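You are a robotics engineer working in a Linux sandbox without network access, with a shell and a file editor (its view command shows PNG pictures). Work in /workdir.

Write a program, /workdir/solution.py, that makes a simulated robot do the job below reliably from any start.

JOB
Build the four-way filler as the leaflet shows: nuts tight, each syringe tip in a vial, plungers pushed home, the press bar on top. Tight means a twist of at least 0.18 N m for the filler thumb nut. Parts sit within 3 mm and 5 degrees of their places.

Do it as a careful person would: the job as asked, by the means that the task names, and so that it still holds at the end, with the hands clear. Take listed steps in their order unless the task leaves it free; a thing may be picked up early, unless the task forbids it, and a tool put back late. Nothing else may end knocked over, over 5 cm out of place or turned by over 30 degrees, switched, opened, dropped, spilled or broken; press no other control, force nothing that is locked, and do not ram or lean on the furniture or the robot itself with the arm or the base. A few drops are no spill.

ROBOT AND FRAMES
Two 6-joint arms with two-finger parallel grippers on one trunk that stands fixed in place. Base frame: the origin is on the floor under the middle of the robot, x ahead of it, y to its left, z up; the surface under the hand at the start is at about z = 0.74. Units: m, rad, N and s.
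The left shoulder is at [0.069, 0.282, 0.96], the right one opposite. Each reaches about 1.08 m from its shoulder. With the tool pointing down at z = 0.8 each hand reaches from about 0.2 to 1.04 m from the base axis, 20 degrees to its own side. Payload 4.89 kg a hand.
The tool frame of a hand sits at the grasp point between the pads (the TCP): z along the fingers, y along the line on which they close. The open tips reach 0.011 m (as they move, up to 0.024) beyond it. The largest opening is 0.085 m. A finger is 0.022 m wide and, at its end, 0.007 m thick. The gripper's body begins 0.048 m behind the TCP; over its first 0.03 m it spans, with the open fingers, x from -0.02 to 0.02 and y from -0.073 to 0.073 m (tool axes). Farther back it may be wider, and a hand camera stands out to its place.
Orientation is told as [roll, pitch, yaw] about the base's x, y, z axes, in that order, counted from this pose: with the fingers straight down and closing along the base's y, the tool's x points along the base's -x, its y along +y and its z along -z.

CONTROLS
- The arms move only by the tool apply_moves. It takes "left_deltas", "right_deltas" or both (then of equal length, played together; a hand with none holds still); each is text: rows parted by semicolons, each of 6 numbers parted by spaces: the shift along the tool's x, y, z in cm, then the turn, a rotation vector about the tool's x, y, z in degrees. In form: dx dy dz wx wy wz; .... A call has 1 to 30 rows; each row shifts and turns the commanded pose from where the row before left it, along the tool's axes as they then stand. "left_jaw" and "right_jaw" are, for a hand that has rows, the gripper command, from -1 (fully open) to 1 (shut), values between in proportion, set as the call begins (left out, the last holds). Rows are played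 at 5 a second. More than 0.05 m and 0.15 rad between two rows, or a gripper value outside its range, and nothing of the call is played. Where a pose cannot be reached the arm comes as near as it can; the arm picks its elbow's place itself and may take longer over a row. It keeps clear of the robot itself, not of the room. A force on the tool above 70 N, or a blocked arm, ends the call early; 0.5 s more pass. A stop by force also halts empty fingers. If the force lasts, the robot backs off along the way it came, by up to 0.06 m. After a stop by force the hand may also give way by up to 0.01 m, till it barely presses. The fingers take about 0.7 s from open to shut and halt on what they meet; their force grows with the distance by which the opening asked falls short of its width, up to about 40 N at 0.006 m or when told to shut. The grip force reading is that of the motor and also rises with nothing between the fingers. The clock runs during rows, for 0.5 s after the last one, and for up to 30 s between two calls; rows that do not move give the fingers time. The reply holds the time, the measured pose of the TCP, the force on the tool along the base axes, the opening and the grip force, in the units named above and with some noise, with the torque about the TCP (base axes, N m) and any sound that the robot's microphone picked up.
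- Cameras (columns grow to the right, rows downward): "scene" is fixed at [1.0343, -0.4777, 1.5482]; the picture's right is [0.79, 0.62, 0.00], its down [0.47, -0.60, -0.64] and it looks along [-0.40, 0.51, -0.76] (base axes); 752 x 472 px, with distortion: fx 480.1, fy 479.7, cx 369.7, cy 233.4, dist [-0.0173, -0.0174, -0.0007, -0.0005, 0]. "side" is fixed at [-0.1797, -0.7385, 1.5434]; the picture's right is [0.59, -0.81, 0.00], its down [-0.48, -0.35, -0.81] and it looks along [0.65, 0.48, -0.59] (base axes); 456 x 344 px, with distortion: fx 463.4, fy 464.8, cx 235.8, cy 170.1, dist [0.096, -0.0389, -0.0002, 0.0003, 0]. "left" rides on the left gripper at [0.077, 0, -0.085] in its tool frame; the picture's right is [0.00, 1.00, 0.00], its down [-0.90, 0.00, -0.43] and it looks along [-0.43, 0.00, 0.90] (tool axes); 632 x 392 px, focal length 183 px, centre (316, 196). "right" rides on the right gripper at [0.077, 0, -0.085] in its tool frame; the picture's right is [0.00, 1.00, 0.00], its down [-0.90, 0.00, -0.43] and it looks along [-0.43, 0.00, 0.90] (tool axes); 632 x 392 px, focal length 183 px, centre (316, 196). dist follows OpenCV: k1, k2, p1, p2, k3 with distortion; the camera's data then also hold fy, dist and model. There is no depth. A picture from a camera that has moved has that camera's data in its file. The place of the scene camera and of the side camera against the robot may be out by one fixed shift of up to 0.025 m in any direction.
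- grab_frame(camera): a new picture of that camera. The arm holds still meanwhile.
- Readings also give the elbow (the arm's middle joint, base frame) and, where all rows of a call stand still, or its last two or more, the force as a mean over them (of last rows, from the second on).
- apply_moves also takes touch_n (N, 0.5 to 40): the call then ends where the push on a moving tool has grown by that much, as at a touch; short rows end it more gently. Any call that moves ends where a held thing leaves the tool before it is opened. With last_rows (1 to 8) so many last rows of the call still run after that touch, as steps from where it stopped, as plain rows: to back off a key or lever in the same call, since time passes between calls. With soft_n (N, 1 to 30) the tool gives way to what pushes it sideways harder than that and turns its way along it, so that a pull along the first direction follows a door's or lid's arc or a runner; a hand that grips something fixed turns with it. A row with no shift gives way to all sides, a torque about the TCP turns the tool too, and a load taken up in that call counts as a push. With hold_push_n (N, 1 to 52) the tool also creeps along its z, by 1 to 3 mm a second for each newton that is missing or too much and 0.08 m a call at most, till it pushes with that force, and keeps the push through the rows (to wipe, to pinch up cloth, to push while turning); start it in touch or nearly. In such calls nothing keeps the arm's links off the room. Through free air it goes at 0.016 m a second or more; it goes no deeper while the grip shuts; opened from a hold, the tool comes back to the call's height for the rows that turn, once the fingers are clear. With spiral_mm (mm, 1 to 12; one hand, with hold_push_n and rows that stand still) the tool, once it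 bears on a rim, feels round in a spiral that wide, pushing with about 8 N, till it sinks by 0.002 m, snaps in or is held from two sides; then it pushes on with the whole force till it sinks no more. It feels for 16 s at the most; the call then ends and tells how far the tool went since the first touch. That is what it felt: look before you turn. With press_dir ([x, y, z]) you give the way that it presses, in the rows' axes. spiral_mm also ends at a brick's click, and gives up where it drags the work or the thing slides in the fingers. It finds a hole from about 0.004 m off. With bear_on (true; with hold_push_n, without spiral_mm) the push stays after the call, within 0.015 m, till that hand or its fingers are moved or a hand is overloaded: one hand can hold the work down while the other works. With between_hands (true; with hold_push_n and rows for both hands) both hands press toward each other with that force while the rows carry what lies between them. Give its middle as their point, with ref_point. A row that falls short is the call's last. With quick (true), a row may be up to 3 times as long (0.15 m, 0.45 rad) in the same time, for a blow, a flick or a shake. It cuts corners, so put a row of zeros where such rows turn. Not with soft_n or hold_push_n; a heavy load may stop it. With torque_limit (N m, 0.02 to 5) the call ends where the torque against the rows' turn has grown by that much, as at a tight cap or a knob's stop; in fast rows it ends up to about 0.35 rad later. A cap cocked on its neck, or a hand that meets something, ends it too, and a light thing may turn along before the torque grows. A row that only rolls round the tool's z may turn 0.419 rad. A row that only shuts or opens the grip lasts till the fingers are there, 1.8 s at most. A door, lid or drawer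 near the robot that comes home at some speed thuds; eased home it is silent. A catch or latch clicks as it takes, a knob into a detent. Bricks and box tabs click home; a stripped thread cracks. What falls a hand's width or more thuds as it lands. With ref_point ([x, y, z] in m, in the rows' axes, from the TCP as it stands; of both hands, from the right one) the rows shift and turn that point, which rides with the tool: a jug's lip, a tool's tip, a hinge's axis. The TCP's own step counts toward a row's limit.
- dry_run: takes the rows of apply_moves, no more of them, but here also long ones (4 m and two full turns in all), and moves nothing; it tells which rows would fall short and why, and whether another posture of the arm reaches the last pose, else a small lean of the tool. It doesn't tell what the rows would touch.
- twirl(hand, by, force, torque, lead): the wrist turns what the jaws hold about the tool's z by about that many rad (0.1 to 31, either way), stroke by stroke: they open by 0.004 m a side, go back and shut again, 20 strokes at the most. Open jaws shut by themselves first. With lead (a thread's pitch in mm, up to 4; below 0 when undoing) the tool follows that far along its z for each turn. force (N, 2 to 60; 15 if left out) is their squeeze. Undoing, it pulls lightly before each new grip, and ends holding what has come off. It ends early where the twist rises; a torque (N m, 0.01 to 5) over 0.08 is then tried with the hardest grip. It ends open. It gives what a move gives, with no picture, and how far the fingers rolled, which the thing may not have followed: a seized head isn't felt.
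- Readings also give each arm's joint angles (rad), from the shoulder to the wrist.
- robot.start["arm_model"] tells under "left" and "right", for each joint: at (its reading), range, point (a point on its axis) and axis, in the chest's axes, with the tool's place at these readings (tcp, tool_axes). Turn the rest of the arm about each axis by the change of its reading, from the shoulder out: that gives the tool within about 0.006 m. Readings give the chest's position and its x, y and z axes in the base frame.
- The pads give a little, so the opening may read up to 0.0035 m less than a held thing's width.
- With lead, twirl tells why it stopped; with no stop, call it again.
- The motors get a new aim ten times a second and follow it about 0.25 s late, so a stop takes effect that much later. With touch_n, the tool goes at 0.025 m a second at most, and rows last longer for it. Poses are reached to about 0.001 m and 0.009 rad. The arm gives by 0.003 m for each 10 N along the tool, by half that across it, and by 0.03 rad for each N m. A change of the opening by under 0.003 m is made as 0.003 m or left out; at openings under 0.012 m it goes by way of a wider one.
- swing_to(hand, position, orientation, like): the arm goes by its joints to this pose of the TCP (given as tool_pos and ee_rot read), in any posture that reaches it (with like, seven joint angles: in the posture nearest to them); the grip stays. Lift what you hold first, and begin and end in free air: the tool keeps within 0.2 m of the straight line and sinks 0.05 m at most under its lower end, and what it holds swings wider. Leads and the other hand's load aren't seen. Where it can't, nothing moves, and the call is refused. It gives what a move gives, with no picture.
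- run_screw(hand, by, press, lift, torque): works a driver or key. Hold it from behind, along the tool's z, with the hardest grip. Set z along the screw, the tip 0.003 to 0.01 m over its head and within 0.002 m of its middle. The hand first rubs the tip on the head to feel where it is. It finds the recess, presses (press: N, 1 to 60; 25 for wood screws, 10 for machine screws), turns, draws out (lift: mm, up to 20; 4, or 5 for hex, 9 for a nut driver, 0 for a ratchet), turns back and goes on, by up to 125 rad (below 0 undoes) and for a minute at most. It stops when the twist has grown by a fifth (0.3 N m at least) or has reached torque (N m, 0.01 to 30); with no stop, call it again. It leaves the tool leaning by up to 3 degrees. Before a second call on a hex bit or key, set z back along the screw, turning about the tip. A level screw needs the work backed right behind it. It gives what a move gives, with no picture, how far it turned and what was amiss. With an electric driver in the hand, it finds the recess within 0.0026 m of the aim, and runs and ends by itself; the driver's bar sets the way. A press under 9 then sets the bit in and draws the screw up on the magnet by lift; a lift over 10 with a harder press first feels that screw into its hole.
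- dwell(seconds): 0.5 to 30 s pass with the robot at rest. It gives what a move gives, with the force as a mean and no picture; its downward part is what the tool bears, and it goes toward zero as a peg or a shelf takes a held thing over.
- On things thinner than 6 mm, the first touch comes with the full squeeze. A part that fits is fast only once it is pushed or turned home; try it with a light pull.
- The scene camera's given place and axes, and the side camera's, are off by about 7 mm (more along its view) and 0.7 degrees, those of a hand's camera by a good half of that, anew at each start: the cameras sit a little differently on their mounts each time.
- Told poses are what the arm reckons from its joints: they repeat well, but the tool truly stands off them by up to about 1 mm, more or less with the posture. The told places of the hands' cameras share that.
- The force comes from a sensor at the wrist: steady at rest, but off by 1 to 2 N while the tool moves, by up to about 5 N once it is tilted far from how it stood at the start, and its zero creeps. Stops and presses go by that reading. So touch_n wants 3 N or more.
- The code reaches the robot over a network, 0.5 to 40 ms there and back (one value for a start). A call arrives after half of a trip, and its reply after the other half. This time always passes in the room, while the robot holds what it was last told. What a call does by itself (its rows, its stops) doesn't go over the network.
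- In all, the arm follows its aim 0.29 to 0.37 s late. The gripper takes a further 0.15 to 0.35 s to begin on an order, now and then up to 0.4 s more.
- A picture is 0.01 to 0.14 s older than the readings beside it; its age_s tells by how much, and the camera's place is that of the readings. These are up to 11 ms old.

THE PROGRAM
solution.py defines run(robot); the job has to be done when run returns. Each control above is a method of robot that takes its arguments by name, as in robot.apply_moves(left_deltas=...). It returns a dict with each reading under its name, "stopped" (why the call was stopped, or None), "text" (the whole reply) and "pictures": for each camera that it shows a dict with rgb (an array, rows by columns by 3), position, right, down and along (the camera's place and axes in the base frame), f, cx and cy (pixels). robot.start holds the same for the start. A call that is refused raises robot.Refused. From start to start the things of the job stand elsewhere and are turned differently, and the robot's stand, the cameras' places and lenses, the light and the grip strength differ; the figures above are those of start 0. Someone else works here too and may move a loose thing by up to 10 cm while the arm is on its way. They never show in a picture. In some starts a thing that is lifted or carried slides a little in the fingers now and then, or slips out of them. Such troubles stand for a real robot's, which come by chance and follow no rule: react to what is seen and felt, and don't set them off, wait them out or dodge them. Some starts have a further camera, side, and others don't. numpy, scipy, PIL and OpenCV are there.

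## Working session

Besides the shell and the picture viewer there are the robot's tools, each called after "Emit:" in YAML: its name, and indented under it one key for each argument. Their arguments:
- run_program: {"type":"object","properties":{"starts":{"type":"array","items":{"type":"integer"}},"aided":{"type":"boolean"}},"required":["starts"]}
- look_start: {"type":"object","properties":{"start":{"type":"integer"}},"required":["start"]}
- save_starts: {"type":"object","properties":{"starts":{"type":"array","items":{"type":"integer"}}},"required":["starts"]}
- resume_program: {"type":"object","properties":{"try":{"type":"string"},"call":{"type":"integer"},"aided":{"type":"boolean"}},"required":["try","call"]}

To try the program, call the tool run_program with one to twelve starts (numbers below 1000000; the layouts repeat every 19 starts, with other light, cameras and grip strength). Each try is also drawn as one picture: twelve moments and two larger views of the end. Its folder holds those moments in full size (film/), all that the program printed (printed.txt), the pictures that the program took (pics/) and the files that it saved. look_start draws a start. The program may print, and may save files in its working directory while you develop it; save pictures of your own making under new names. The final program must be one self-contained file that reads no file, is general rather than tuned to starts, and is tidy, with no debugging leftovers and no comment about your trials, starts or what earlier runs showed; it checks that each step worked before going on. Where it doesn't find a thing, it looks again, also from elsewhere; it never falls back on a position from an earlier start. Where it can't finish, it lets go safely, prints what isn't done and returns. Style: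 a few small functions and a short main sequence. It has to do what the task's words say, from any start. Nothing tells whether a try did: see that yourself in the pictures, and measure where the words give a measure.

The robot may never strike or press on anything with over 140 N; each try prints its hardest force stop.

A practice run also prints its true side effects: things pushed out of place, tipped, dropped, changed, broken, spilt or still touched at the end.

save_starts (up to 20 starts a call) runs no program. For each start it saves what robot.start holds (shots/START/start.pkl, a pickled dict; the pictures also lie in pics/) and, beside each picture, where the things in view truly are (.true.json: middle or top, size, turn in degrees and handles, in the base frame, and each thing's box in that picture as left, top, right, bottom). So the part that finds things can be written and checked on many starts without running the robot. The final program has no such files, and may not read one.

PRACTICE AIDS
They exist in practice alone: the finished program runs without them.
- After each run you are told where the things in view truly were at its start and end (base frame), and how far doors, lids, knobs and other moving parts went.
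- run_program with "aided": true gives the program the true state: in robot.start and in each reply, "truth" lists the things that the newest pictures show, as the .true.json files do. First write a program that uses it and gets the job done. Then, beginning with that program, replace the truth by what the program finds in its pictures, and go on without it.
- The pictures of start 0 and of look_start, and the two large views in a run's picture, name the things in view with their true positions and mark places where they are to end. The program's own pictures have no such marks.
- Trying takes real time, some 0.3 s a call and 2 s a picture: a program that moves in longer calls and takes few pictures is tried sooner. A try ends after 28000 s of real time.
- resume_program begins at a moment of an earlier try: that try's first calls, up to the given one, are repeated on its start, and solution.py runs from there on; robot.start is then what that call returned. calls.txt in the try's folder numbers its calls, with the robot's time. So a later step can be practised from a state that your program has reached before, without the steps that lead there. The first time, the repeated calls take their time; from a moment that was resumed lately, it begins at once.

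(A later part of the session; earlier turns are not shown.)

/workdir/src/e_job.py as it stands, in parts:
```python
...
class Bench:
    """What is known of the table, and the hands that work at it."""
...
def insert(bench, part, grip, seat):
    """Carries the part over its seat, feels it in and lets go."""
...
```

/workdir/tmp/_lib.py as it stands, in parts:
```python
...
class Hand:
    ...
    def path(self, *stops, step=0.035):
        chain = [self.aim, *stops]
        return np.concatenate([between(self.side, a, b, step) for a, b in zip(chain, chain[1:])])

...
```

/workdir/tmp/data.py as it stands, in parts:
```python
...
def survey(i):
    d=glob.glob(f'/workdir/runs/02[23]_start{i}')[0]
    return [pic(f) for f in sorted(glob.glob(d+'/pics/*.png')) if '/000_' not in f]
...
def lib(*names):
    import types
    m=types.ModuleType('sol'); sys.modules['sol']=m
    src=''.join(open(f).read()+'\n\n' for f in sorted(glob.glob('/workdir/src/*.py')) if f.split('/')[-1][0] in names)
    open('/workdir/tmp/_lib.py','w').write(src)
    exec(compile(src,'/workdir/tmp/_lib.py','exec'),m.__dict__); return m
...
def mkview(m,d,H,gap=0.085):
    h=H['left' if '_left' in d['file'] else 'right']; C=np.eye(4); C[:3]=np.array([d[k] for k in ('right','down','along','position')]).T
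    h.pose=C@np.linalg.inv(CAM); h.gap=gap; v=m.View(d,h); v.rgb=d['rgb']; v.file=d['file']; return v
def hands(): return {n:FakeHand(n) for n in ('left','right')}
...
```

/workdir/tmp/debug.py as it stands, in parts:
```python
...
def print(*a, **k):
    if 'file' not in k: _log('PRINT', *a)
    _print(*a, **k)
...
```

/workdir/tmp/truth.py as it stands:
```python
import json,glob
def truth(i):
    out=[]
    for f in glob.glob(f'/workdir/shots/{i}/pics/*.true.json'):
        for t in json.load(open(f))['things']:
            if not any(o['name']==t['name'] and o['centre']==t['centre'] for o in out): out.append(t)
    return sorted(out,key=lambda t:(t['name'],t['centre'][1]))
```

Emit:
run_program:
  starts: [0,1,2,3,5,6,8,9,12,13,16,18]
  aided: true

```text
start 0: the program did not end by itself; ended at 70 s after 39 calls; force stops 0; side effects: none; picture: runs/025_start0/film.png
truly, at the start (base frame, m): filler base middle [0.732, -0.034, 0.751], turned -92.0 degrees; filler upright middle [0.821, -0.266, 0.824], turned -102.0 degrees; filler upright middle [0.808, -0.328, 0.824], turned -102.0 degrees; syringe plate middle [0.603, -0.317, 0.76], turned -117.0 degrees; glass vial middle [0.65, 0.05, 0.773], turned 19.0 degrees; syringe barrel middle [0.764, 0.396, 0.789], turned -93.0 degrees; glass vial middle [0.58, 0.094, 0.773], turned -97.0 degrees; syringe barrel middle [0.762, 0.348, 0.789], turned -93.0 degrees; glass vial middle [0.912, 0.291, 0.773], turned -24.0 degrees; syringe barrel middle [0.759, 0.3, 0.789], turned -93.0 degrees; glass vial middle [0.954, 0.222, 0.773], turned 180.0 degrees; syringe barrel middle [0.756, 0.252, 0.789], turned -93.0 degrees; press bar middle [0.502, -0.324, 0.764], turned 42.0 degrees;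 filler thumb nut middle [0.503, 0.037, 0.748], turned 176.0 degrees; filler thumb nut middle [0.609, -0.016, 0.748], turned 121.0 degrees; filler plunger middle [0.661, 0.317, 0.791], turned -95.0 degrees
truly, at the end (base frame, m): filler base middle [0.732, -0.034, 0.751], turned -92.0 degrees; filler upright middle [0.821, -0.266, 0.824], turned -102.0 degrees; filler upright middle [0.808, -0.328, 0.824], turned -102.0 degrees; syringe plate middle [0.603, -0.317, 0.76], turned -117.0 degrees; glass vial middle [0.65, 0.05, 0.773], turned 19.0 degrees; syringe barrel middle [0.764, 0.396, 0.789], turned -93.0 degrees; glass vial middle [0.58, 0.094, 0.773], turned -97.0 degrees; syringe barrel middle [0.762, 0.348, 0.789], turned -93.0 degrees; glass vial middle [0.912, 0.291, 0.773], turned -24.0 degrees; syringe barrel middle [0.759, 0.3, 0.789], turned -93.0 degrees; glass vial middle [0.954, 0.222, 0.773], turned 180.0 degrees; syringe barrel middle [0.756, 0.252, 0.789], turned -93.0 degrees; press bar middle [0.502, -0.324, 0.764], turned 42.0 degrees; filler thumb nut middle [0.503, 0.037, 0.748], turned 176.0 degrees; filler thumb nut middle [0.609, -0.016, 0.748], turned 121.0 degrees; filler plunger middle [0.661, 0.317, 0.791], turned -95.0 degrees

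start 1: the program ran to its end; ended at 2276 s after 830 calls; force stops 0; side effects: none; picture: runs/025_start1/film.png
truly, at the start (base frame, m): filler base middle [0.859, -0.097, 0.751], turned 92.0 degrees; filler upright middle [0.88, -0.338, 0.824], turned -90.0 degrees; filler upright middle [0.88, -0.402, 0.824], turned -90.0 degrees; syringe plate middle [0.768, -0.41, 0.76], turned -90.0 degrees; glass vial middle [0.917, 0.313, 0.773], turned 113.0 degrees; syringe barrel middle [0.88, 0.262, 0.789], turned -90.0 degrees; glass vial middle [0.949, 0.127, 0.773], turned -73.0 degrees; syringe barrel middle [0.88, 0.214, 0.789], turned -90.0 degrees; glass vial middle [0.649, -0.062, 0.773], turned 86.0 degrees; syringe barrel middle [0.88, 0.166, 0.789], turned -90.0 degrees; glass vial middle [0.879, 0.065, 0.773], turned -67.0 degrees; syringe barrel middle [0.88, 0.118, 0.789], turned -90.0 degrees; press bar middle [0.641, -0.453, 0.749], turned 84.0 degrees; filler thumb nut middle [0.716, 0.018, 0.748], turned -23.0 degrees; filler thumb nut middle [0.657, 0.018, 0.748], turned 52.0 degrees; filler plunger middle [0.78, 0.262, 0.791], turned -90.0 degrees
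truly, at the end (base frame, m): filler base middle [0.843, -0.091, 0.751], turned 101.0 degrees; filler upright middle [0.861, -0.195, 0.825], turned -80.0 degrees; filler upright middle [0.822, 0.012, 0.825], turned -80.0 degrees; syringe plate middle [0.84, -0.091, 0.885], turned 101.0 degrees; glass vial middle [0.832, -0.032, 0.779], turned -171.0 degrees; syringe barrel middle [0.88, 0.262, 0.789], turned -90.0 degrees; glass vial middle [0.839, -0.083, 0.788], turned -137.0 degrees; syringe barrel middle [0.88, 0.214, 0.789], turned -90.0 degrees; glass vial middle [0.847, -0.11, 0.779], turned -72.0 degrees; syringe barrel middle [0.88, 0.166, 0.789], turned -90.0 degrees; glass vial middle [0.854, -0.149, 0.779], turned -73.0 degrees; syringe barrel middle [0.852, -0.15, 0.848], turned -97.0 degrees; press bar middle [0.641, -0.453, 0.749], turned 84.0 degrees; filler thumb nut middle [0.86, -0.195, 0.897], turned -69.0 degrees; filler thumb nut middle [0.821, 0.012, 0.897], turned -67.0 degrees; filler plunger middle [0.78, 0.262, 0.791], turned -90.0 degrees
there is no seat under the vial
the barrel is not in its seat
no grip reaches the barrel
no grip reaches the barrel
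the barrel is not where it was
no grip reaches the barrel
no grip reaches the barrel
no grip reaches the barrel
no grip reaches the barrel
Not done: the barrel is not mounted

start 2: the program ran to its end; ended at 1427 s after 481 calls; force stops 0; side effects: none; picture: runs/025_start2/film.png
truly, at the start (base frame, m): filler base middle [0.733, -0.059, 0.751], turned 84.0 degrees; filler upright middle [0.816, -0.354, 0.824], turned -109.0 degrees; filler upright middle [0.795, -0.415, 0.824], turned -109.0 degrees; syringe plate middle [0.658, -0.422, 0.76], turned -84.0 degrees; glass vial middle [0.634, -0.056, 0.773], turned 143.0 degrees; syringe barrel middle [0.83, 0.285, 0.789], turned -92.0 degrees; glass vial middle [0.726, 0.272, 0.773], turned -52.0 degrees; syringe barrel middle [0.829, 0.237, 0.789], turned -92.0 degrees; glass vial middle [0.731, 0.313, 0.773], turned 6.0 degrees; syringe barrel middle [0.828, 0.189, 0.789], turned -92.0 degrees; glass vial middle [0.51, -0.033, 0.773], turned -28.0 degrees; syringe barrel middle [0.826, 0.141, 0.789], turned -92.0 degrees; press bar middle [0.528, -0.422, 0.755], turned 98.0 degrees; filler thumb nut middle [0.485, -0.249, 0.748], turned 43.0 degrees; filler thumb nut middle [0.716, -0.241, 0.748], turned -103.0 degrees; filler plunger middle [0.64, 0.279, 0.791], turned -88.0 degrees
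truly, at the end (base frame, m): filler base middle [0.733, -0.059, 0.751], turned 84.0 degrees; filler upright middle [0.722, -0.163, 0.824], turned -96.0 degrees; filler upright middle [0.745, 0.045, 0.824], turned -97.0 degrees; syringe plate middle [0.733, -0.059, 0.885], turned 84.0 degrees; glass vial middle [0.727, -0.119, 0.779], turned -91.0 degrees; syringe barrel middle [0.74, 0.001, 0.848], turned -36.0 degrees; glass vial middle [0.735, -0.039, 0.779], turned -87.0 degrees; syringe barrel middle [0.735, -0.039, 0.848], turned -96.0 degrees; glass vial middle [0.74, 0.001, 0.779], turned -143.0 degrees; syringe barrel middle [0.731, -0.078, 0.848], turned -100.0 degrees; glass vial middle [0.731, -0.079, 0.779], turned 147.0 degrees; syringe barrel middle [0.727, -0.119, 0.848], turned -120.0 degrees; press bar middle [0.733, -0.059, 0.909], turned 84.0 degrees; filler thumb nut middle [0.745, 0.045, 0.897], turned 27.0 degrees; filler thumb nut middle [0.722, -0.163, 0.897], turned -148.0 degrees; filler plunger middle [0.74, 0.001, 0.86], turned 15.0 degrees

start 3: the program ran to its end; ended at 1319 s after 458 calls; force stops 0; side effects: none; picture: runs/025_start3/film.png
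truly, at the start (base frame, m): filler base middle [0.658, -0.118, 0.751], turned 85.0 degrees; filler upright middle [0.705, -0.39, 0.824], turned -93.0 degrees; filler upright middle [0.702, -0.454, 0.824], turned -93.0 degrees; syringe plate middle [0.594, -0.422, 0.76], turned -100.0 degrees; glass vial middle [0.516, 0.319, 0.773], turned 101.0 degrees; syringe barrel middle [0.706, 0.28, 0.789], turned -84.0 degrees; glass vial middle [0.559, 0.059, 0.773], turned -147.0 degrees; syringe barrel middle [0.711, 0.232, 0.789], turned -84.0 degrees; glass vial middle [0.757, 0.072, 0.773], turned 96.0 degrees; syringe barrel middle [0.716, 0.184, 0.789], turned -84.0 degrees; glass vial middle [0.476, -0.061, 0.773], turned -55.0 degrees; syringe barrel middle [0.722, 0.137, 0.789], turned -84.0 degrees; press bar middle [0.447, -0.433, 0.749], turned -117.0 degrees; filler thumb nut middle [0.538, 0.0, 0.748], turned 73.0 degrees; filler thumb nut middle [0.482, -0.283, 0.748], turned 167.0 degrees; filler plunger middle [0.634, 0.307, 0.791], turned -95.0 degrees
truly, at the end (base frame, m): filler base middle [0.658, -0.118, 0.751], turned 85.0 degrees; filler upright middle [0.649, -0.223, 0.824], turned -95.0 degrees; filler upright middle [0.667, -0.014, 0.824], turned -96.0 degrees; syringe plate middle [0.657, -0.117, 0.885], turned -95.0 degrees; glass vial middle [0.663, -0.058, 0.779], turned 110.0 degrees; syringe barrel middle [0.662, -0.058, 0.848], turned -96.0 degrees; glass vial middle [0.656, -0.138, 0.779], turned -109.0 degrees; syringe barrel middle [0.659, -0.098, 0.848], turned -95.0 degrees; glass vial middle [0.66, -0.098, 0.779], turned -152.0 degrees; syringe barrel middle [0.655, -0.137, 0.848], turned -95.0 degrees; glass vial middle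 [0.652, -0.177, 0.779], turned 113.0 degrees; syringe barrel middle [0.652, -0.177, 0.848], turned -96.0 degrees; press bar middle [0.658, -0.118, 0.909], turned -95.0 degrees; filler thumb nut middle [0.667, -0.014, 0.897], turned 95.0 degrees; filler thumb nut middle [0.649, -0.223, 0.897], turned -10.0 degrees; filler plunger middle [0.662, -0.058, 0.86], turned -157.0 degrees

start 5: the program ran to its end; ended at 1830 s after 844 calls; force stops 0; side effects: none; picture: runs/025_start5/film.png
truly, at the start (base frame, m): filler base middle [0.819, -0.082, 0.751], turned -24.0 degrees; filler upright middle [0.933, -0.322, 0.824], turned -83.0 degrees; filler upright middle [0.94, -0.386, 0.824], turned -83.0 degrees; syringe plate middle [0.802, -0.46, 0.76], turned -81.0 degrees; glass vial middle [0.673, 0.098, 0.773], turned 117.0 degrees; syringe barrel middle [0.911, 0.256, 0.789], turned -74.0 degrees; glass vial middle [0.823, 0.263, 0.773], turned 110.0 degrees; syringe barrel middle [0.925, 0.21, 0.789], turned -74.0 degrees; glass vial middle [0.664, 0.043, 0.773], turned 130.0 degrees; syringe barrel middle [0.938, 0.164, 0.789], turned -74.0 degrees; glass vial middle [1.04, 0.121, 0.773], turned -140.0 degrees; syringe barrel middle [0.951, 0.118, 0.789], turned -74.0 degrees; press bar middle [0.677, -0.551, 0.752], turned -106.0 degrees; filler thumb nut middle [0.83, -0.214, 0.748], turned 168.0 degrees; filler thumb nut middle [1.024, -0.394, 0.748], turned -164.0 degrees; filler plunger middle [0.823, 0.205, 0.791], turned -86.0 degrees
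truly, at the end (base frame, m): filler base middle [0.789, -0.072, 0.751], turned -26.0 degrees; filler upright middle [0.883, -0.118, 0.824], turned -25.0 degrees; filler upright middle [0.694, -0.027, 0.824], turned -25.0 degrees; syringe plate middle [0.788, -0.073, 0.885], turned 154.0 degrees; glass vial middle [0.806, -0.081, 0.779], turned 77.0 degrees; syringe barrel middle [0.911, 0.256, 0.789], turned -74.0 degrees; glass vial middle [0.735, -0.047, 0.779], turned 155.0 degrees; syringe barrel middle [0.925, 0.21, 0.789], turned -74.0 degrees; glass vial middle [0.842, -0.098, 0.779], turned 76.0 degrees; syringe barrel middle [0.938, 0.164, 0.789], turned -74.0 degrees; glass vial middle [0.771, -0.064, 0.779], turned -158.0 degrees; syringe barrel middle [0.951, 0.118, 0.789], turned -74.0 degrees; press bar middle [0.677, -0.551, 0.752], turned -106.0 degrees; filler thumb nut middle [0.834, -0.622, 0.753], turned 180.0 degrees; filler thumb nut middle [1.024, -0.394, 0.748], turned -164.0 degrees; filler plunger middle [0.823, 0.205, 0.791], turned -86.0 degrees
the upright did not go into its seat
the nut slipped out of the fingers
no grip reaches the nut
no grip reaches the nut
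no grip reaches the nut
no grip reaches the nut
no grip reaches the nut
no grip reaches the nut
Not done: the nut is not mounted

start 6: the program ran to its end; ended at 189 s after 72 calls; force stops 0; side effects: none; picture: runs/025_start6/film.png
truly, at the start (base frame, m): filler base middle [0.831, -0.002, 0.751], turned -147.0 degrees; filler upright middle [0.899, -0.289, 0.824], turned -92.0 degrees; filler upright middle [0.898, -0.353, 0.824], turned -92.0 degrees; syringe plate middle [0.775, -0.268, 0.76], turned -90.0 degrees; glass vial middle [0.652, 0.083, 0.773], turned 156.0 degrees; syringe barrel middle [0.901, 0.341, 0.789], turned -92.0 degrees; glass vial middle [0.574, 0.047, 0.773], turned -81.0 degrees; syringe barrel middle [0.899, 0.293, 0.789], turned -92.0 degrees; glass vial middle [0.846, 0.313, 0.773], turned 48.0 degrees; syringe barrel middle [0.898, 0.245, 0.789], turned -92.0 degrees; glass vial middle [0.837, 0.427, 0.773], turned 119.0 degrees; syringe barrel middle [0.897, 0.197, 0.789], turned -92.0 degrees; press bar middle [0.625, -0.291, 0.749], turned 103.0 degrees; filler thumb nut middle [0.611, -0.147, 0.748], turned -99.0 degrees; filler thumb nut middle [0.653, 0.023, 0.748], turned 20.0 degrees; filler plunger middle [0.777, 0.299, 0.791], turned -103.0 degrees
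truly, at the end (base frame, m): filler base middle [0.823, 0.039, 0.751], turned -144.0 degrees; filler upright middle [0.899, -0.289, 0.824], turned -92.0 degrees; filler upright middle [0.898, -0.353, 0.824], turned -92.0 degrees; syringe plate middle [0.775, -0.268, 0.76], turned -90.0 degrees; glass vial middle [0.652, 0.083, 0.773], turned 156.0 degrees; syringe barrel middle [0.901, 0.341, 0.789], turned -92.0 degrees; glass vial middle [0.574, 0.047, 0.773], turned -81.0 degrees; syringe barrel middle [0.899, 0.293, 0.789], turned -92.0 degrees; glass vial middle [0.846, 0.313, 0.773], turned 48.0 degrees; syringe barrel middle [0.898, 0.245, 0.789], turned -92.0 degrees; glass vial middle [0.837, 0.427, 0.773], turned 119.0 degrees; syringe barrel middle [0.897, 0.197, 0.789], turned -92.0 degrees; press bar middle [0.625, -0.291, 0.749], turned 103.0 degrees; filler thumb nut middle [0.611, -0.147, 0.748], turned -99.0 degrees; filler thumb nut middle [0.653, 0.023, 0.748], turned 20.0 degrees; filler plunger middle [0.777, 0.299, 0.791], turned -103.0 degrees
Not done: the base is not where it was

start 8: the program ran to its end; ended at 173 s after 68 calls; force stops 0; side effects: none; picture: runs/025_start8/film.png
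truly, at the start (base frame, m): filler base middle [0.912, -0.033, 0.751], turned -90.0 degrees; filler upright middle [0.873, -0.247, 0.824], turned -97.0 degrees; filler upright middle [0.865, -0.31, 0.824], turned -97.0 degrees; syringe plate middle [0.776, -0.349, 0.76], turned -88.0 degrees; glass vial middle [0.625, -0.015, 0.773], turned -3.0 degrees; syringe barrel middle [0.904, 0.348, 0.789], turned -80.0 degrees; glass vial middle [0.6, 0.051, 0.773], turned -48.0 degrees; syringe barrel middle [0.912, 0.301, 0.789], turned -80.0 degrees; glass vial middle [0.703, 0.395, 0.773], turned -58.0 degrees; syringe barrel middle [0.921, 0.254, 0.789], turned -80.0 degrees; glass vial middle [0.788, 0.385, 0.773], turned 154.0 degrees; syringe barrel middle [0.929, 0.206, 0.789], turned -80.0 degrees; press bar middle [0.648, -0.32, 0.755], turned 78.0 degrees; filler thumb nut middle [0.66, -0.004, 0.753], turned 121.0 degrees; filler thumb nut middle [0.61, -0.191, 0.748], turned -174.0 degrees; filler plunger middle [0.772, 0.287, 0.791], turned -83.0 degrees
truly, at the end (base frame, m): filler base middle [0.912, -0.033, 0.751], turned -90.0 degrees; filler upright middle [0.873, -0.247, 0.824], turned -97.0 degrees; filler upright middle [0.865, -0.31, 0.824], turned -97.0 degrees; syringe plate middle [0.776, -0.349, 0.76], turned -88.0 degrees; glass vial middle [0.625, -0.015, 0.773], turned -3.0 degrees; syringe barrel middle [0.904, 0.348, 0.789], turned -80.0 degrees; glass vial middle [0.6, 0.051, 0.773], turned -48.0 degrees; syringe barrel middle [0.912, 0.301, 0.789], turned -80.0 degrees; glass vial middle [0.703, 0.395, 0.773], turned -58.0 degrees; syringe barrel middle [0.921, 0.254, 0.789], turned -80.0 degrees; glass vial middle [0.788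, 0.385, 0.773], turned 154.0 degrees; syringe barrel middle [0.929, 0.206, 0.789], turned -80.0 degrees; press bar middle [0.648, -0.32, 0.755], turned 78.0 degrees; filler thumb nut middle [0.66, -0.004, 0.753], turned 121.0 degrees; filler thumb nut middle [0.61, -0.191, 0.748], turned -174.0 degrees; filler plunger middle [0.772, 0.287, 0.791], turned -83.0 degrees
Not done: the base cannot be drawn into reach

start 9: the program ran to its end; ended at 2015 s after 776 calls; force stops 0; side effects: none; picture: runs/025_start9/film.png
truly, at the start (base frame, m): filler base middle [0.689, -0.025, 0.751], turned -67.0 degrees; filler upright middle [0.756, -0.273, 0.824], turned -117.0 degrees; filler upright middle [0.727, -0.33, 0.824], turned -117.0 degrees; syringe plate middle [0.62, -0.318, 0.76], turned -92.0 degrees; glass vial middle [0.543, 0.105, 0.773], turned 63.0 degrees; syringe barrel middle [0.752, 0.393, 0.789], turned -101.0 degrees; glass vial middle [0.565, 0.438, 0.773], turned 15.0 degrees; syringe barrel middle [0.743, 0.346, 0.789], turned -101.0 degrees; glass vial middle [0.874, 0.287, 0.773], turned -75.0 degrees; syringe barrel middle [0.734, 0.298, 0.789], turned -101.0 degrees; glass vial middle [0.534, 0.045, 0.773], turned -80.0 degrees; syringe barrel middle [0.725, 0.251, 0.789], turned -101.0 degrees; press bar middle [0.465, -0.282, 0.749], turned 101.0 degrees; filler thumb nut middle [0.54, -0.168, 0.748], turned 90.0 degrees; filler thumb nut middle [0.536, -0.34, 0.755], turned 15.0 degrees; filler plunger middle [0.647, 0.372, 0.791], turned -85.0 degrees
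truly, at the end (base frame, m): filler base middle [0.689, -0.025, 0.751], turned -67.0 degrees; filler upright middle [0.731, -0.121, 0.824], turned -67.0 degrees; filler upright middle [0.648, 0.072, 0.824], turned -67.0 degrees; syringe plate middle [0.689, -0.025, 0.885], turned 113.0 degrees; glass vial middle [0.697, -0.043, 0.779], turned -36.0 degrees; syringe barrel middle [0.752, 0.393, 0.789], turned -101.0 degrees; glass vial middle [0.665, 0.03, 0.779], turned 0.0 degrees; syringe barrel middle [0.743, 0.346, 0.789], turned -101.0 degrees; glass vial middle [0.681, -0.006, 0.779], turned -50.0 degrees; syringe barrel middle [0.734, 0.298, 0.789], turned -101.0 degrees; glass vial middle [0.713, -0.08, 0.779], turned 152.0 degrees; syringe barrel middle [0.725, 0.251, 0.789], turned -101.0 degrees; press bar middle [0.465, -0.282, 0.749], turned 101.0 degrees; filler thumb nut middle [0.731, -0.121, 0.897], turned 72.0 degrees; filler thumb nut middle [0.537, -0.34, 0.755], turned 15.0 degrees; filler plunger middle [0.647, 0.372, 0.791], turned -85.0 degrees
the fingers met something over the nut
the fingers met something over the nut
the fingers met something over the nut
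the fingers met something over the nut
the fingers met something over the nut
the fingers met something over the nut
the fingers met something over the nut
the fingers met something over the nut
Not done: the nut is not mounted

start 12: the program ran to its end; ended at 2731 s after 1209 calls; force stops 0; side effects: none; picture: runs/025_start12/film.png
truly, at the start (base frame, m): filler base middle [0.897, -0.046, 0.751], turned -122.0 degrees; filler upright middle [0.91, -0.318, 0.824], turned -61.0 degrees; filler upright middle [0.941, -0.374, 0.824], turned -61.0 degrees; syringe plate middle [0.818, -0.36, 0.76], turned -90.0 degrees; glass vial middle [0.767, 0.37, 0.773], turned 154.0 degrees; syringe barrel middle [0.968, 0.328, 0.789], turned -68.0 degrees; glass vial middle [0.714, -0.004, 0.773], turned 115.0 degrees; syringe barrel middle [0.986, 0.284, 0.789], turned -68.0 degrees; glass vial middle [0.909, 0.19, 0.773], turned 45.0 degrees; syringe barrel middle [1.004, 0.239, 0.789], turned -68.0 degrees; glass vial middle [0.683, 0.074, 0.773], turned -152.0 degrees; syringe barrel middle [1.022, 0.195, 0.789], turned -68.0 degrees; press bar middle [0.691, -0.35, 0.749], turned -101.0 degrees; filler thumb nut middle [0.765, -0.273, 0.748], turned 5.0 degrees; filler thumb nut middle [0.961, -0.222, 0.748], turned 127.0 degrees; filler plunger middle [0.852, 0.295, 0.791], turned -103.0 degrees
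truly, at the end (base frame, m): filler base middle [0.848, -0.047, 0.751], turned -94.0 degrees; filler upright middle [0.84, -0.151, 0.824], turned -95.0 degrees; filler upright middle [0.856, 0.057, 0.824], turned -95.0 degrees; syringe plate middle [0.848, -0.047, 0.885], turned -94.0 degrees; glass vial middle [0.853, 0.013, 0.779], turned -140.0 degrees; syringe barrel middle [0.968, 0.328, 0.789], turned -68.0 degrees; glass vial middle [0.843, -0.107, 0.779], turned -43.0 degrees; syringe barrel middle [0.986, 0.284, 0.789], turned -68.0 degrees; glass vial middle [0.85, -0.027, 0.779], turned -152.0 degrees; syringe barrel middle [1.004, 0.239, 0.789], turned -68.0 degrees; glass vial middle [0.846, -0.067, 0.779], turned 179.0 degrees; syringe barrel middle [0.844, -0.107, 0.848], turned -85.0 degrees; press bar middle [0.691, -0.35, 0.749], turned -101.0 degrees; filler thumb nut middle [0.84, -0.151, 0.897], turned -154.0 degrees; filler thumb nut middle [0.856, 0.057, 0.897], turned -89.0 degrees; filler plunger middle [0.852, 0.295, 0.791], turned -103.0 degrees
the barrel is not in its seat
no grip reaches the barrel
the barrel did not go into its seat
the barrel is not where it was
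the barrel did not go into its seat
the barrel did not go into its seat
no grip reaches the barrel
the barrel did not go into its seat
Not done: the barrel is not mounted

start 13: the program did not end by itself; ended at 73 s after 39 calls; force stops 0; side effects: none; picture: runs/025_start13/film.png
truly, at the start (base frame, m): filler base middle [0.778, -0.247, 0.751], turned -180.0 degrees; filler upright middle [0.866, -0.426, 0.824], turned -99.0 degrees; filler upright middle [0.856, -0.489, 0.824], turned -99.0 degrees; syringe plate middle [0.722, -0.487, 0.76], turned -95.0 degrees; glass vial middle [0.935, 0.118, 0.773], turned 44.0 degrees; syringe barrel middle [0.797, 0.223, 0.789], turned -92.0 degrees; glass vial middle [0.619, 0.327, 0.773], turned -4.0 degrees; syringe barrel middle [0.795, 0.175, 0.789], turned -92.0 degrees; glass vial middle [0.771, -0.07, 0.773], turned -86.0 degrees; syringe barrel middle [0.793, 0.127, 0.789], turned -92.0 degrees; glass vial middle [0.665, 0.004, 0.773], turned 55.0 degrees; syringe barrel middle [0.791, 0.08, 0.789], turned -92.0 degrees; press bar middle [0.602, -0.437, 0.749], turned 63.0 degrees; filler thumb nut middle [0.852, -0.006, 0.748], turned -61.0 degrees; filler thumb nut middle [0.555, -0.134, 0.748], turned 46.0 degrees; filler plunger middle [0.694, 0.213, 0.791], turned -87.0 degrees
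truly, at the end (base frame, m): filler base middle [0.778, -0.247, 0.751], turned -180.0 degrees; filler upright middle [0.866, -0.426, 0.824], turned -99.0 degrees; filler upright middle [0.856, -0.489, 0.824], turned -99.0 degrees; syringe plate middle [0.722, -0.487, 0.76], turned -95.0 degrees; glass vial middle [0.935, 0.118, 0.773], turned 44.0 degrees; syringe barrel middle [0.797, 0.223, 0.789], turned -92.0 degrees; glass vial middle [0.619, 0.327, 0.773], turned -4.0 degrees; syringe barrel middle [0.795, 0.175, 0.789], turned -92.0 degrees; glass vial middle [0.771, -0.07, 0.773], turned -86.0 degrees; syringe barrel middle [0.793, 0.127, 0.789], turned -92.0 degrees; glass vial middle [0.665, 0.004, 0.773], turned 55.0 degrees; syringe barrel middle [0.791, 0.08, 0.789], turned -92.0 degrees; press bar middle [0.602, -0.437, 0.749], turned 63.0 degrees; filler thumb nut middle [0.852, -0.006, 0.748], turned -61.0 degrees; filler thumb nut middle [0.555, -0.134, 0.748], turned 46.0 degrees; filler plunger middle [0.694, 0.213, 0.791], turned -87.0 degrees

start 16: the program did not end by itself; ended at 72 s after 39 calls; force stops 0; side effects: none; picture: runs/025_start16/film.png
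truly, at the start (base frame, m): filler base middle [0.76, 0.019, 0.751], turned -95.0 degrees; filler upright middle [0.851, -0.204, 0.824], turned -75.0 degrees; filler upright middle [0.867, -0.265, 0.824], turned -75.0 degrees; syringe plate middle [0.722, -0.307, 0.76], turned -91.0 degrees; glass vial middle [0.588, 0.2, 0.773], turned -172.0 degrees; syringe barrel middle [0.798, 0.356, 0.789], turned -86.0 degrees; glass vial middle [0.888, 0.514, 0.773], turned 3.0 degrees; syringe barrel middle [0.801, 0.308, 0.789], turned -86.0 degrees; glass vial middle [0.585, 0.135, 0.773], turned 141.0 degrees; syringe barrel middle [0.805, 0.26, 0.789], turned -86.0 degrees; glass vial middle [0.529, -0.056, 0.773], turned -48.0 degrees; syringe barrel middle [0.809, 0.212, 0.789], turned -86.0 degrees; press bar middle [0.889, -0.057, 0.749], turned 85.0 degrees; filler thumb nut middle [0.65, 0.029, 0.748], turned -16.0 degrees; filler thumb nut middle [0.86, 0.069, 0.748], turned -93.0 degrees; filler plunger middle [0.702, 0.442, 0.791], turned -93.0 degrees
truly, at the end (base frame, m): filler base middle [0.76, 0.019, 0.751], turned -95.0 degrees; filler upright middle [0.851, -0.204, 0.824], turned -75.0 degrees; filler upright middle [0.867, -0.265, 0.824], turned -75.0 degrees; syringe plate middle [0.722, -0.307, 0.76], turned -91.0 degrees; glass vial middle [0.588, 0.2, 0.773], turned -172.0 degrees; syringe barrel middle [0.798, 0.356, 0.789], turned -86.0 degrees; glass vial middle [0.888, 0.514, 0.773], turned 3.0 degrees; syringe barrel middle [0.801, 0.308, 0.789], turned -86.0 degrees; glass vial middle [0.585, 0.135, 0.773], turned 141.0 degrees; syringe barrel middle [0.805, 0.26, 0.789], turned -86.0 degrees; glass vial middle [0.529, -0.056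, 0.773], turned -48.0 degrees; syringe barrel middle [0.809, 0.212, 0.789], turned -86.0 degrees; press bar middle [0.889, -0.057, 0.749], turned 85.0 degrees; filler thumb nut middle [0.65, 0.029, 0.748], turned -16.0 degrees; filler thumb nut middle [0.86, 0.069, 0.748], turned -93.0 degrees; filler plunger middle [0.702, 0.442, 0.791], turned -93.0 degrees

start 18: the program ran to its end; ended at 1586 s after 530 calls; force stops 0; side effects: none; picture: runs/025_start18/film.png
truly, at the start (base frame, m): filler base middle [0.702, -0.072, 0.751], turned -93.0 degrees; filler upright middle [0.82, -0.311, 0.824], turned -79.0 degrees; filler upright middle [0.833, -0.374, 0.824], turned -79.0 degrees; syringe plate middle [0.609, -0.361, 0.76], turned -70.0 degrees; glass vial middle [0.587, -0.017, 0.773], turned -140.0 degrees; syringe barrel middle [0.787, 0.354, 0.789], turned -101.0 degrees; glass vial middle [0.627, 0.372, 0.773], turned 161.0 degrees; syringe barrel middle [0.778, 0.307, 0.789], turned -101.0 degrees; glass vial middle [0.592, 0.022, 0.773], turned -165.0 degrees; syringe barrel middle [0.769, 0.26, 0.789], turned -101.0 degrees; glass vial middle [0.489, -0.191, 0.773], turned 160.0 degrees; syringe barrel middle [0.759, 0.213, 0.789], turned -101.0 degrees; press bar middle [0.544, -0.418, 0.765], turned 118.0 degrees; filler thumb nut middle [0.722, 0.116, 0.748], turned -7.0 degrees; filler thumb nut middle [0.475, 0.101, 0.748], turned 66.0 degrees; filler plunger middle [0.668, 0.314, 0.791], turned -84.0 degrees
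truly, at the end (base frame, m): filler base middle [0.702, -0.072, 0.751], turned -93.0 degrees; filler upright middle [0.698, -0.177, 0.824], turned -93.0 degrees; filler upright middle [0.707, 0.032, 0.824], turned -93.0 degrees; syringe plate middle [0.702, -0.072, 0.885], turned -92.0 degrees; glass vial middle [0.699, -0.132, 0.779], turned 151.0 degrees; syringe barrel middle [0.704, -0.012, 0.848], turned -91.0 degrees; glass vial middle [0.705, -0.012, 0.779], turned -53.0 degrees; syringe barrel middle [0.702, -0.051, 0.848], turned -88.0 degrees; glass vial middle [0.701, -0.092, 0.779], turned -169.0 degrees; syringe barrel middle [0.702, -0.092, 0.848], turned -92.0 degrees; glass vial middle [0.703, -0.052, 0.779], turned 48.0 degrees; syringe barrel middle [0.7, -0.132, 0.848], turned -92.0 degrees; press bar middle [0.702, -0.071, 0.909], turned -92.0 degrees; filler thumb nut middle [0.698, -0.176, 0.897], turned -166.0 degrees; filler thumb nut middle [0.707, 0.032, 0.897], turned -86.0 degrees; filler plunger middle [0.704, -0.012, 0.86], turned 133.0 degrees
the base is not where it was
```

```bash
cd /workdir; for s in 0 13 16; do ls runs/025_start$s; cat runs/025_start$s/printed.txt | tail -5; tail -3 runs/025_start$s/log.txt; tail -2 runs/025_start$s/calls.txt | cut -c1-200; done; free -m
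```

```text
calls.txt
film
film.png
log.txt
pics
printed.txt
solution.py
  39    70   found upright 1.44[,820.1,-266.4,813.5]L0 1.24[,806.8,-329.1,813.5]L0 
  39    70   found plunger 1.43[648.1,172.1,789.5]L0 1.42[655.5,267.8,789.5]L0 1.35[659.3,315.5,789.5]L0 1.31[651.8,220.1,789.5]L0 
  39    70   found barrel 1.22[754.7,251.4,793.,]L0 1.22[757.5,299.4,793.,]L0 1.13[763.,395.4,793.,]L0 1.09[760.6,347.2,793.,]L0 
38 70.1 s apply_moves
39 70.1 s grab_frame
calls.txt
film
film.png
log.txt
pics
printed.txt
solution.py
  39    73   found bar 2.02[,604.7,-437.9,750.2]L1 err[ 2.7 -0.9  1.2] tilt 1.3/0 yaw 0.7
  39    73   found upright 1.49[,858.1,-490.3,813.5]L0 1.47[,867.6,-427.,,813.5]L0 
  39    73   found plunger 1.21[695.3,213.5,789.5]L0 1.18[703.3,69.6,789.5]L0 1.13[698.3,165.7,789.5]L0 1.03[700.6,117.9,789.5]L0 
38 72.9 s apply_moves
39 72.9 s grab_frame
calls.txt
film
film.png
log.txt
pics
printed.txt
solution.py
  39    72   found barrel 1.30[797.2,351.7,793.,]L0 1.25[808.3,207.9,793.,]L0 1.19[804.6,255.9,793.,]L0 1.17[800.9,303.7,793.,]L0 
  39    72   found nut 1.63[859.8,64.6,752.6]L0 1.55[649.8,24.2,752.4]L0 
  39    72   found vial 1.52[886.8,510.,767.,]L0 1.47[528.6,-61.1,767.,]L0 1.09[585.1,132.,767.,]L0 1.08[587.8,196.5,767.,]L0 
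38 71.9 s apply_moves
39 71.9 s grab_frame
               total        used        free      shared  buff/cache   available
Mem:            3984         253        3824          13          61        3731
Swap:              0           0           0
```

```bash
cd /workdir && dmesg 2>/dev/null | tail -20; cat /sys/fs/cgroup/memory.events 2>/dev/null; for s in 1 2 3 5 6 8 9 12 18; do tail -1 runs/025_start$s/log.txt; done; ls -la --time-style=full-iso runs/025_start0/log.txt runs/025_start13/log.txt runs/025_start16/log.txt runs/025_start8/log.txt runs/025_start0/pics/0*39*
```

```text
 830  2276 END 1878s real
 481  1426 END 1391s real
 458  1319 END 1308s real
 844  1830 END 1448s real
  72   188 END 189s real
  68   173 END 179s real
 776  2015 END 1521s real
1209  2731 END 2907s real
 530  1586 END 1493s real
-rw-r--r-- 1 agent agent    818 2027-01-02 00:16:12.383135676 +0000 runs/025_start0/log.txt
-rw-r--r-- 1 agent agent    195 1970-01-01 00:00:00.000000000 +0000 runs/025_start0/pics/039_right.json
-rw-r--r-- 1 agent agent 373906 1970-01-01 00:00:00.000000000 +0000 runs/025_start0/pics/039_right.png
-rw-r--r-- 1 agent agent    655 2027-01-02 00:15:41.859134388 +0000 runs/025_start13/log.txt
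-rw-r--r-- 1 agent agent    986 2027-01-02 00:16:26.939136290 +0000 runs/025_start16/log.txt
-rw-r--r-- 1 agent agent   1404 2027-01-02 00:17:25.347138753 +0000 runs/025_start8/log.txt
```

```bash
cd /workdir && cat > tmp/t8.py <<'E'
# replay the first survey of a run offline: memory and time
import sys,time,resource; sys.path.insert(0,'tmp')
from data import *
m=lib('a','b','c','d','e')
H=hands(); t=time.process_time()
views=[mkview(m,d,H) for d in survey(int(sys.argv[1]))]
for v in views: del v.rgb
b=m.Bench.__new__(m.Bench); b.hands=list(H.values()); b.things=[]; b.base=None; b.scan=lambda:views
b.survey()
print(len(b.things),'cpu',time.process_time()-t,'MB',resource.getrusage(resource.RUSAGE_SELF).ru_maxrss/1024)
E
python3 tmp/t8.py 0; python3 -c "
import resource,cv2,numpy,scipy.ndimage,scipy.sparse.csgraph,scipy.spatial.transform
print(resource.getrusage(resource.RUSAGE_SELF).ru_maxrss/1024)"
```

```text
20 cpu 11.730286536000001 MB 513.01171875
83.53125
```

```bash
cd /workdir && cat runs/025_start6/log.txt | cut -c1-220; cat runs/025_start8/log.txt | cut -c1-220
```

```text
  39    70   fit find_leaflet leaflet v17 sup 0.59 pl 0.56 moved[ 4.3 -1.  -0. ] 
  39    70   fit survey base v17 sup 0.81 pl 0.45 moved[ 0.3  1.4 -0. ] err[ 2.6 -1.8 -0. ] tilt 0.0/0 yaw 0.4 [-1.9  0.7 -0.2 -4.1 -8.3  2.9] [ 1.8  0.8 -3.5 -2.4 -4.5 -0.1]
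  39    70   found plate 1.83[,777.6,-269.5,760.3]L0 err[ 2.6 -1.5  0.3] tilt 0.0/0 yaw 0.5
  39    70   found bar 2.03[,627.9,-292.5,750.8]L0 err[ 2.9 -1.5  1.8] tilt 0.0/0 yaw 0.4
  39    70   found upright 1.57[,900.4,-354.6,813.5]L0 1.53[,901.9,-290.7,813.5]L0 
  39    70   found plunger 1.32[747.3,157.6,789.5]L0 1.24[758.,204.5,789.5]L0 1.24[779.5,298.1,789.5]L0 1.20[768.6,251.6,789.5]L0 
  39    70   found barrel 1.38[899.5,195.6,793.,]L0 1.29[903.4,339.5,793.,]L0 1.28[900.6,243.4,793.,]L0 1.27[902.,291.6,793.,]L0 
  39    70   found nut 1.69[655.5,21.3,752.3]L0 1.68[,614.,-148.9,752.7]L0 
  39    70   found vial 1.68[848.2,310.9,767.,]L0 1.51[839.6,425.5,767.,]L0 1.44[577.1,45.9,767.,]L0 1.26[655.,,82.1,767.,]L0 
  52   119   fit calibrate base v22 sup 0.58 pl 0.08 moved[-2.5  1.5 -0. ] err[  8.1 -41.4  -0. ] tilt 0.0/0 yaw -2.5 [-0.9 -1.5 -1.  -4.4 -8.   1.7]
  65   156   fit calibrate base v27 sup 0.05 pl -0.02 moved[-0.2 -2.6  0. ] err[  7.9 -43.9  -0. ] tilt 0.0/0 yaw -3.1 [ 0.8 -4.   9.  -3.8  4.5 -0.2]
  65   156 plan_drag left w18 tilt 15/15 seated False short 0 from[830.9  -4.9 740. ] lean 0 to[796.3   6.6 740. ]
  69   176   fit pick base v28 sup 0.01 pl -0.07 moved[-3.8  5.8  0. ] err[  4.  -38.2  -0. ] tilt 0.0/0 yaw -3.5
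  69   176 PRINT Not done: the base is not where it was
  72   188 END 189s real
  39    72   fit find_leaflet leaflet v17 sup 0.39 pl 0.42 moved[-14.3   3.9  -0. ] 
  39    72   fit survey base v17 sup 0.84 pl 0.44 moved[12.8 -1.6 -0. ] err[ 5.2  1.4 -0. ] tilt 0.0/0 yaw 0.6 [ -1.5   6.3  -0.8 -12.7  -3.3  -4.8] [ 0.9  5.  -3.4 -6.9 -1.3 -1.9]
  39    72   found plate 1.80[,781.7,-348.1,759.8]L0 0.89[,784.4,-418.5,759.7]L0 err[ 5.7  0.9 -0.2] tilt 0.0/0 yaw 0.2
  39    72   found bar 1.02[,650.2,-318.1,760.9]L0 err[2.2 1.9 5.9] tilt 0.0/90 yaw -0.2
  39    72   found upright 1.36[,870.,-308.7,813.5]L0 1.35[,877.8,-245.3,813.5]L0 
  39    72   found plunger 1.28[794.,145.8,789.5]L0 1.23[782.6,241.5,789.5]L0 1.23[788.3,193.6,789.5]L0 1.18[776.5,288.7,789.5]L0 
  39    72   found barrel 1.40[908.4,349.6,793.,]L0 1.40[934.1,207.8,793.,]L0 1.39[925.2,254.9,793.,]L0 1.36[916.7,302.2,793.,]L0 
  39    72   found nut 1.64[,615.1,-189.9,752.,]L0 0.92[664.3,-3.5,752.1]L0 
  39    72   found vial 1.44[792.6,386.9,767.,]L0 1.20[605.1,51.7,767.,]L0 1.15[708.,395.7,767.,]L0 1.10[630.3,-14.7,767.,]L0 
  52   121   fit calibrate base v22 sup 0.90 pl 0.26 moved[ 7.1 -2.6 -0. ] err[-0.5  0.4 -0. ] tilt 0.0/0 yaw 0.5 [-4.   3.5 -3.5 -9.4 -0.3 -3.7]
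  65   162   fit calibrate base v27 sup 0.95 pl 0.26 moved[ 0.1  0.3 -0. ] err[-0.4  0.7 -0. ] tilt 0.0/0 yaw 0.6 [-0.9  2.3 -6.2 -1.5  1.8 -2.4]
  65   162 PRINT Not done: the base cannot be drawn into reach
  68   173 END 179s real
```

```bash
cd /workdir && sed -n '10,62p' runs/025_start1/log.txt | cut -c1-200
```

```text
  52   117   fit calibrate base v22 sup 0.89 pl 0.22 moved[-0.7  1.1  0. ] err[0.3 0.3 0. ] tilt 0.0/0 yaw 0.2 [-1.4  2.4  1.7 -8.2 -0.3  1.5]
  65   157   fit calibrate base v27 sup 0.94 pl 0.26 moved[-0.5 -0.1 -0. ] err[-0.2  0.2  0. ] tilt 0.0/0 yaw 0.3 [ 1.  -3.5  1.1  0.6  6.   5.6]
  65   157 plan_drag left w18 tilt 0/0 seated False short 0 from[858.8 -96.8 740. ] lean 0 to[844.1 -89.5 740. ]
  68   172   fit pick base v28 sup 0.92 pl 0.17 moved[ 0.6 -0.1  0. ] err[0.4 0.1 0. ] tilt 0.0/0 yaw 0.2
  71   178 pick gap 18.3 off[ 0.2  0.  -0.4]
  74   182 release 0.6 F[0.6, 0.0, 0.8] M[-0.07, 0.11, 0.19]
  80   198 mount ======== vial -60
  80   198 plan right w18 tilt 15/15 seated True short 0 from[879.7  64.4 740. ] lean 0 to[ 854. -150.  746.]
  85   219   fit pick vial v31 sup 0.98 pl 0.59 moved[-1.5 -0.7  0. ] err[-0.9 -1.4 -0. ] tilt 0.0/0
  88   226 pick gap 18.3 off[-0.2  0.  -0.3]
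  90   229   fit see_load vial v32 sup 0.65 pl 0.51 moved[0.6 0.7 0.1] err[-0.8 -0.6 -0.4] tilt 2.9/0
  90   229   fit track_base base v32 sup 0.95 pl 0.21 moved[-0.4 -0.  -0. ] err[-0.5 -0.1 -0. ] tilt 0.0/0 yaw -0.3
  96   240   peck 3 4.4! 4.4! 0.7
  96   240   in at [-0.4 -0.7] tool axes [ 0.8 -0.1]
  97   242 release 3.8! F[0.3, -0.2, 1.5] M[-0.01, 0.13, 0.04]
 103   252 press 3.3!
 103   252 mount ======== vial -20
 103   252 plan right w18 tilt 0/0 seated True short 0 from[650.6 -62.7 740. ] lean 0 to[ 846.2 -110.8  746. ]
 105   256   fit pick vial v33 sup 0.60 pl 0.58 moved[-1.8  2.2 -0. ] err[-0.2  1.5  0. ] tilt 0.0/0
 108   262 pick gap 18.3 off[-0.   0.   0.5]
 110   269   fit see_load vial v34 sup 0.62 pl 0.54 moved[-0.1  0.6 -0.2] err[-0.  -1.  -0.8] tilt 1.3/0
 110   269   fit track_base base v34 sup 0.97 pl 0.28 moved[-0.1 -0.  -0. ] err[-0.6 -0.1 -0. ] tilt 0.0/0 yaw -0.2
 120   285   peck 5 4.6! 4.4! 4.5! -0.4
 120   285   in at [ 0.4 -0.7] tool axes [-0.7  0.5]
 121   288 release 4.0! F[0.1, -0.7, 1.3] M[0.08, 0.04, 0.01]
 127   296 press 3.8!
 127   296 mount ======== vial 20
 127   296 plan left w18 tilt 15/15 seated True short 0 from[949.8 126.4 740. ] lean 0 to[838.7 -71.5 746. ]
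 132   316   fit pick vial v35 sup 0.63 pl 0.61 moved[-0.5  0.9 -0. ] err[ 0.3  0.2 -0. ] tilt 0.0/0
 135   322 pick gap 17.5 off[0.5 0.  0.1]
 137   325   fit see_load vial v36 sup 0.71 pl 0.67 moved[-0.1 -0.3 -0.2] err[-0.  -0.6 -0.4] tilt 1.4/0
 137   325   fit track_base base v36 sup 0.97 pl 0.34 moved[ 0.5  0.2 -0. ] err[-0.  0. -0.] tilt 0.0/0 yaw -0.3
 139   330   peck 1 -0.6
 139   330   in at [0. 0.] tool axes [-0.  0.]
 140   333 release 3.8! F[-0.7, 0.6, 2.2] M[0.0, -0.12, 0.06]
 146   342 press 3.4!
 146   342 mount ======== vial 60
 146   342 plan left w18 tilt 0/0 seated True short 0 from[917.5 312.8 740. ] lean 0 to[831.8 -32.  746. ]
 148   348   fit pick vial v37 sup 0.82 pl 0.67 moved[-0.7  0.6 -0. ] err[-0.2  0.4  0. ] tilt 0.0/0
 151   355 pick gap 17.5 off[ 0.1  0.  -0. ]
 154   363   fit see_load vial v38 sup 0.63 pl 0.39 moved[-0.1 -0.   0.1] err[-0.2  0.4 -0.3] tilt 2.4/0
 154   363   fit track_base base v38 sup 0.97 pl 0.44 moved[ 0.  -0.1 -0. ] err[-0.  -0.1 -0. ] tilt 0.0/0 yaw -0.3
 156   367   peck 1 0.4
 156   367   in at [0. 0.] tool axes [0. 0.]
 157   370 PRINT there is no seat under the vial
 160   378   fit see_load vial v39 sup 0.72 pl 0.68 moved[0.1 0.9 0.4] err[0.8 0.8 0.7] tilt 3.6/0
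 161   382 release 3.8 3.8! F[-0.1, 0.1, 1.1] M[-0.03, -0.03, 0.04]
 208   471   fit find_leaflet leaflet v60 sup 0.71 pl 0.50 moved[-0.4  2.1 -0. ] 
 208   471   found plate 1.75[,768.8,-410.3,760.,]L0 err[ 0.8 -0.3 -0. ] tilt 0.0/0 yaw 0.2
 208   471   found bar 1.87[,643.,-453.2,749.3]L0 err[ 2.  -0.2  0.3] tilt 0.0/0 yaw -0.5
 208   471   found upright 1.47[,880.9,-401.1,813.5]L0 1.38[,881.,-337.6,813.5]L0 
 208   471   found plunger 1.21[780.6,262.3,789.5]L0 1.09[780.7,166.3,789.5]L0 1.02[780.,118.4,789.5]L0 1.01[780.7,214.,789.5]L0 
 208   471   found barrel 1.22[880.5,118.2,793.,]L0 1.20[880.3,262.4,793.,]L0 1.10[880.,214.3,793.,]L0 0.91[880.3,166.3,793.,]L0 
```

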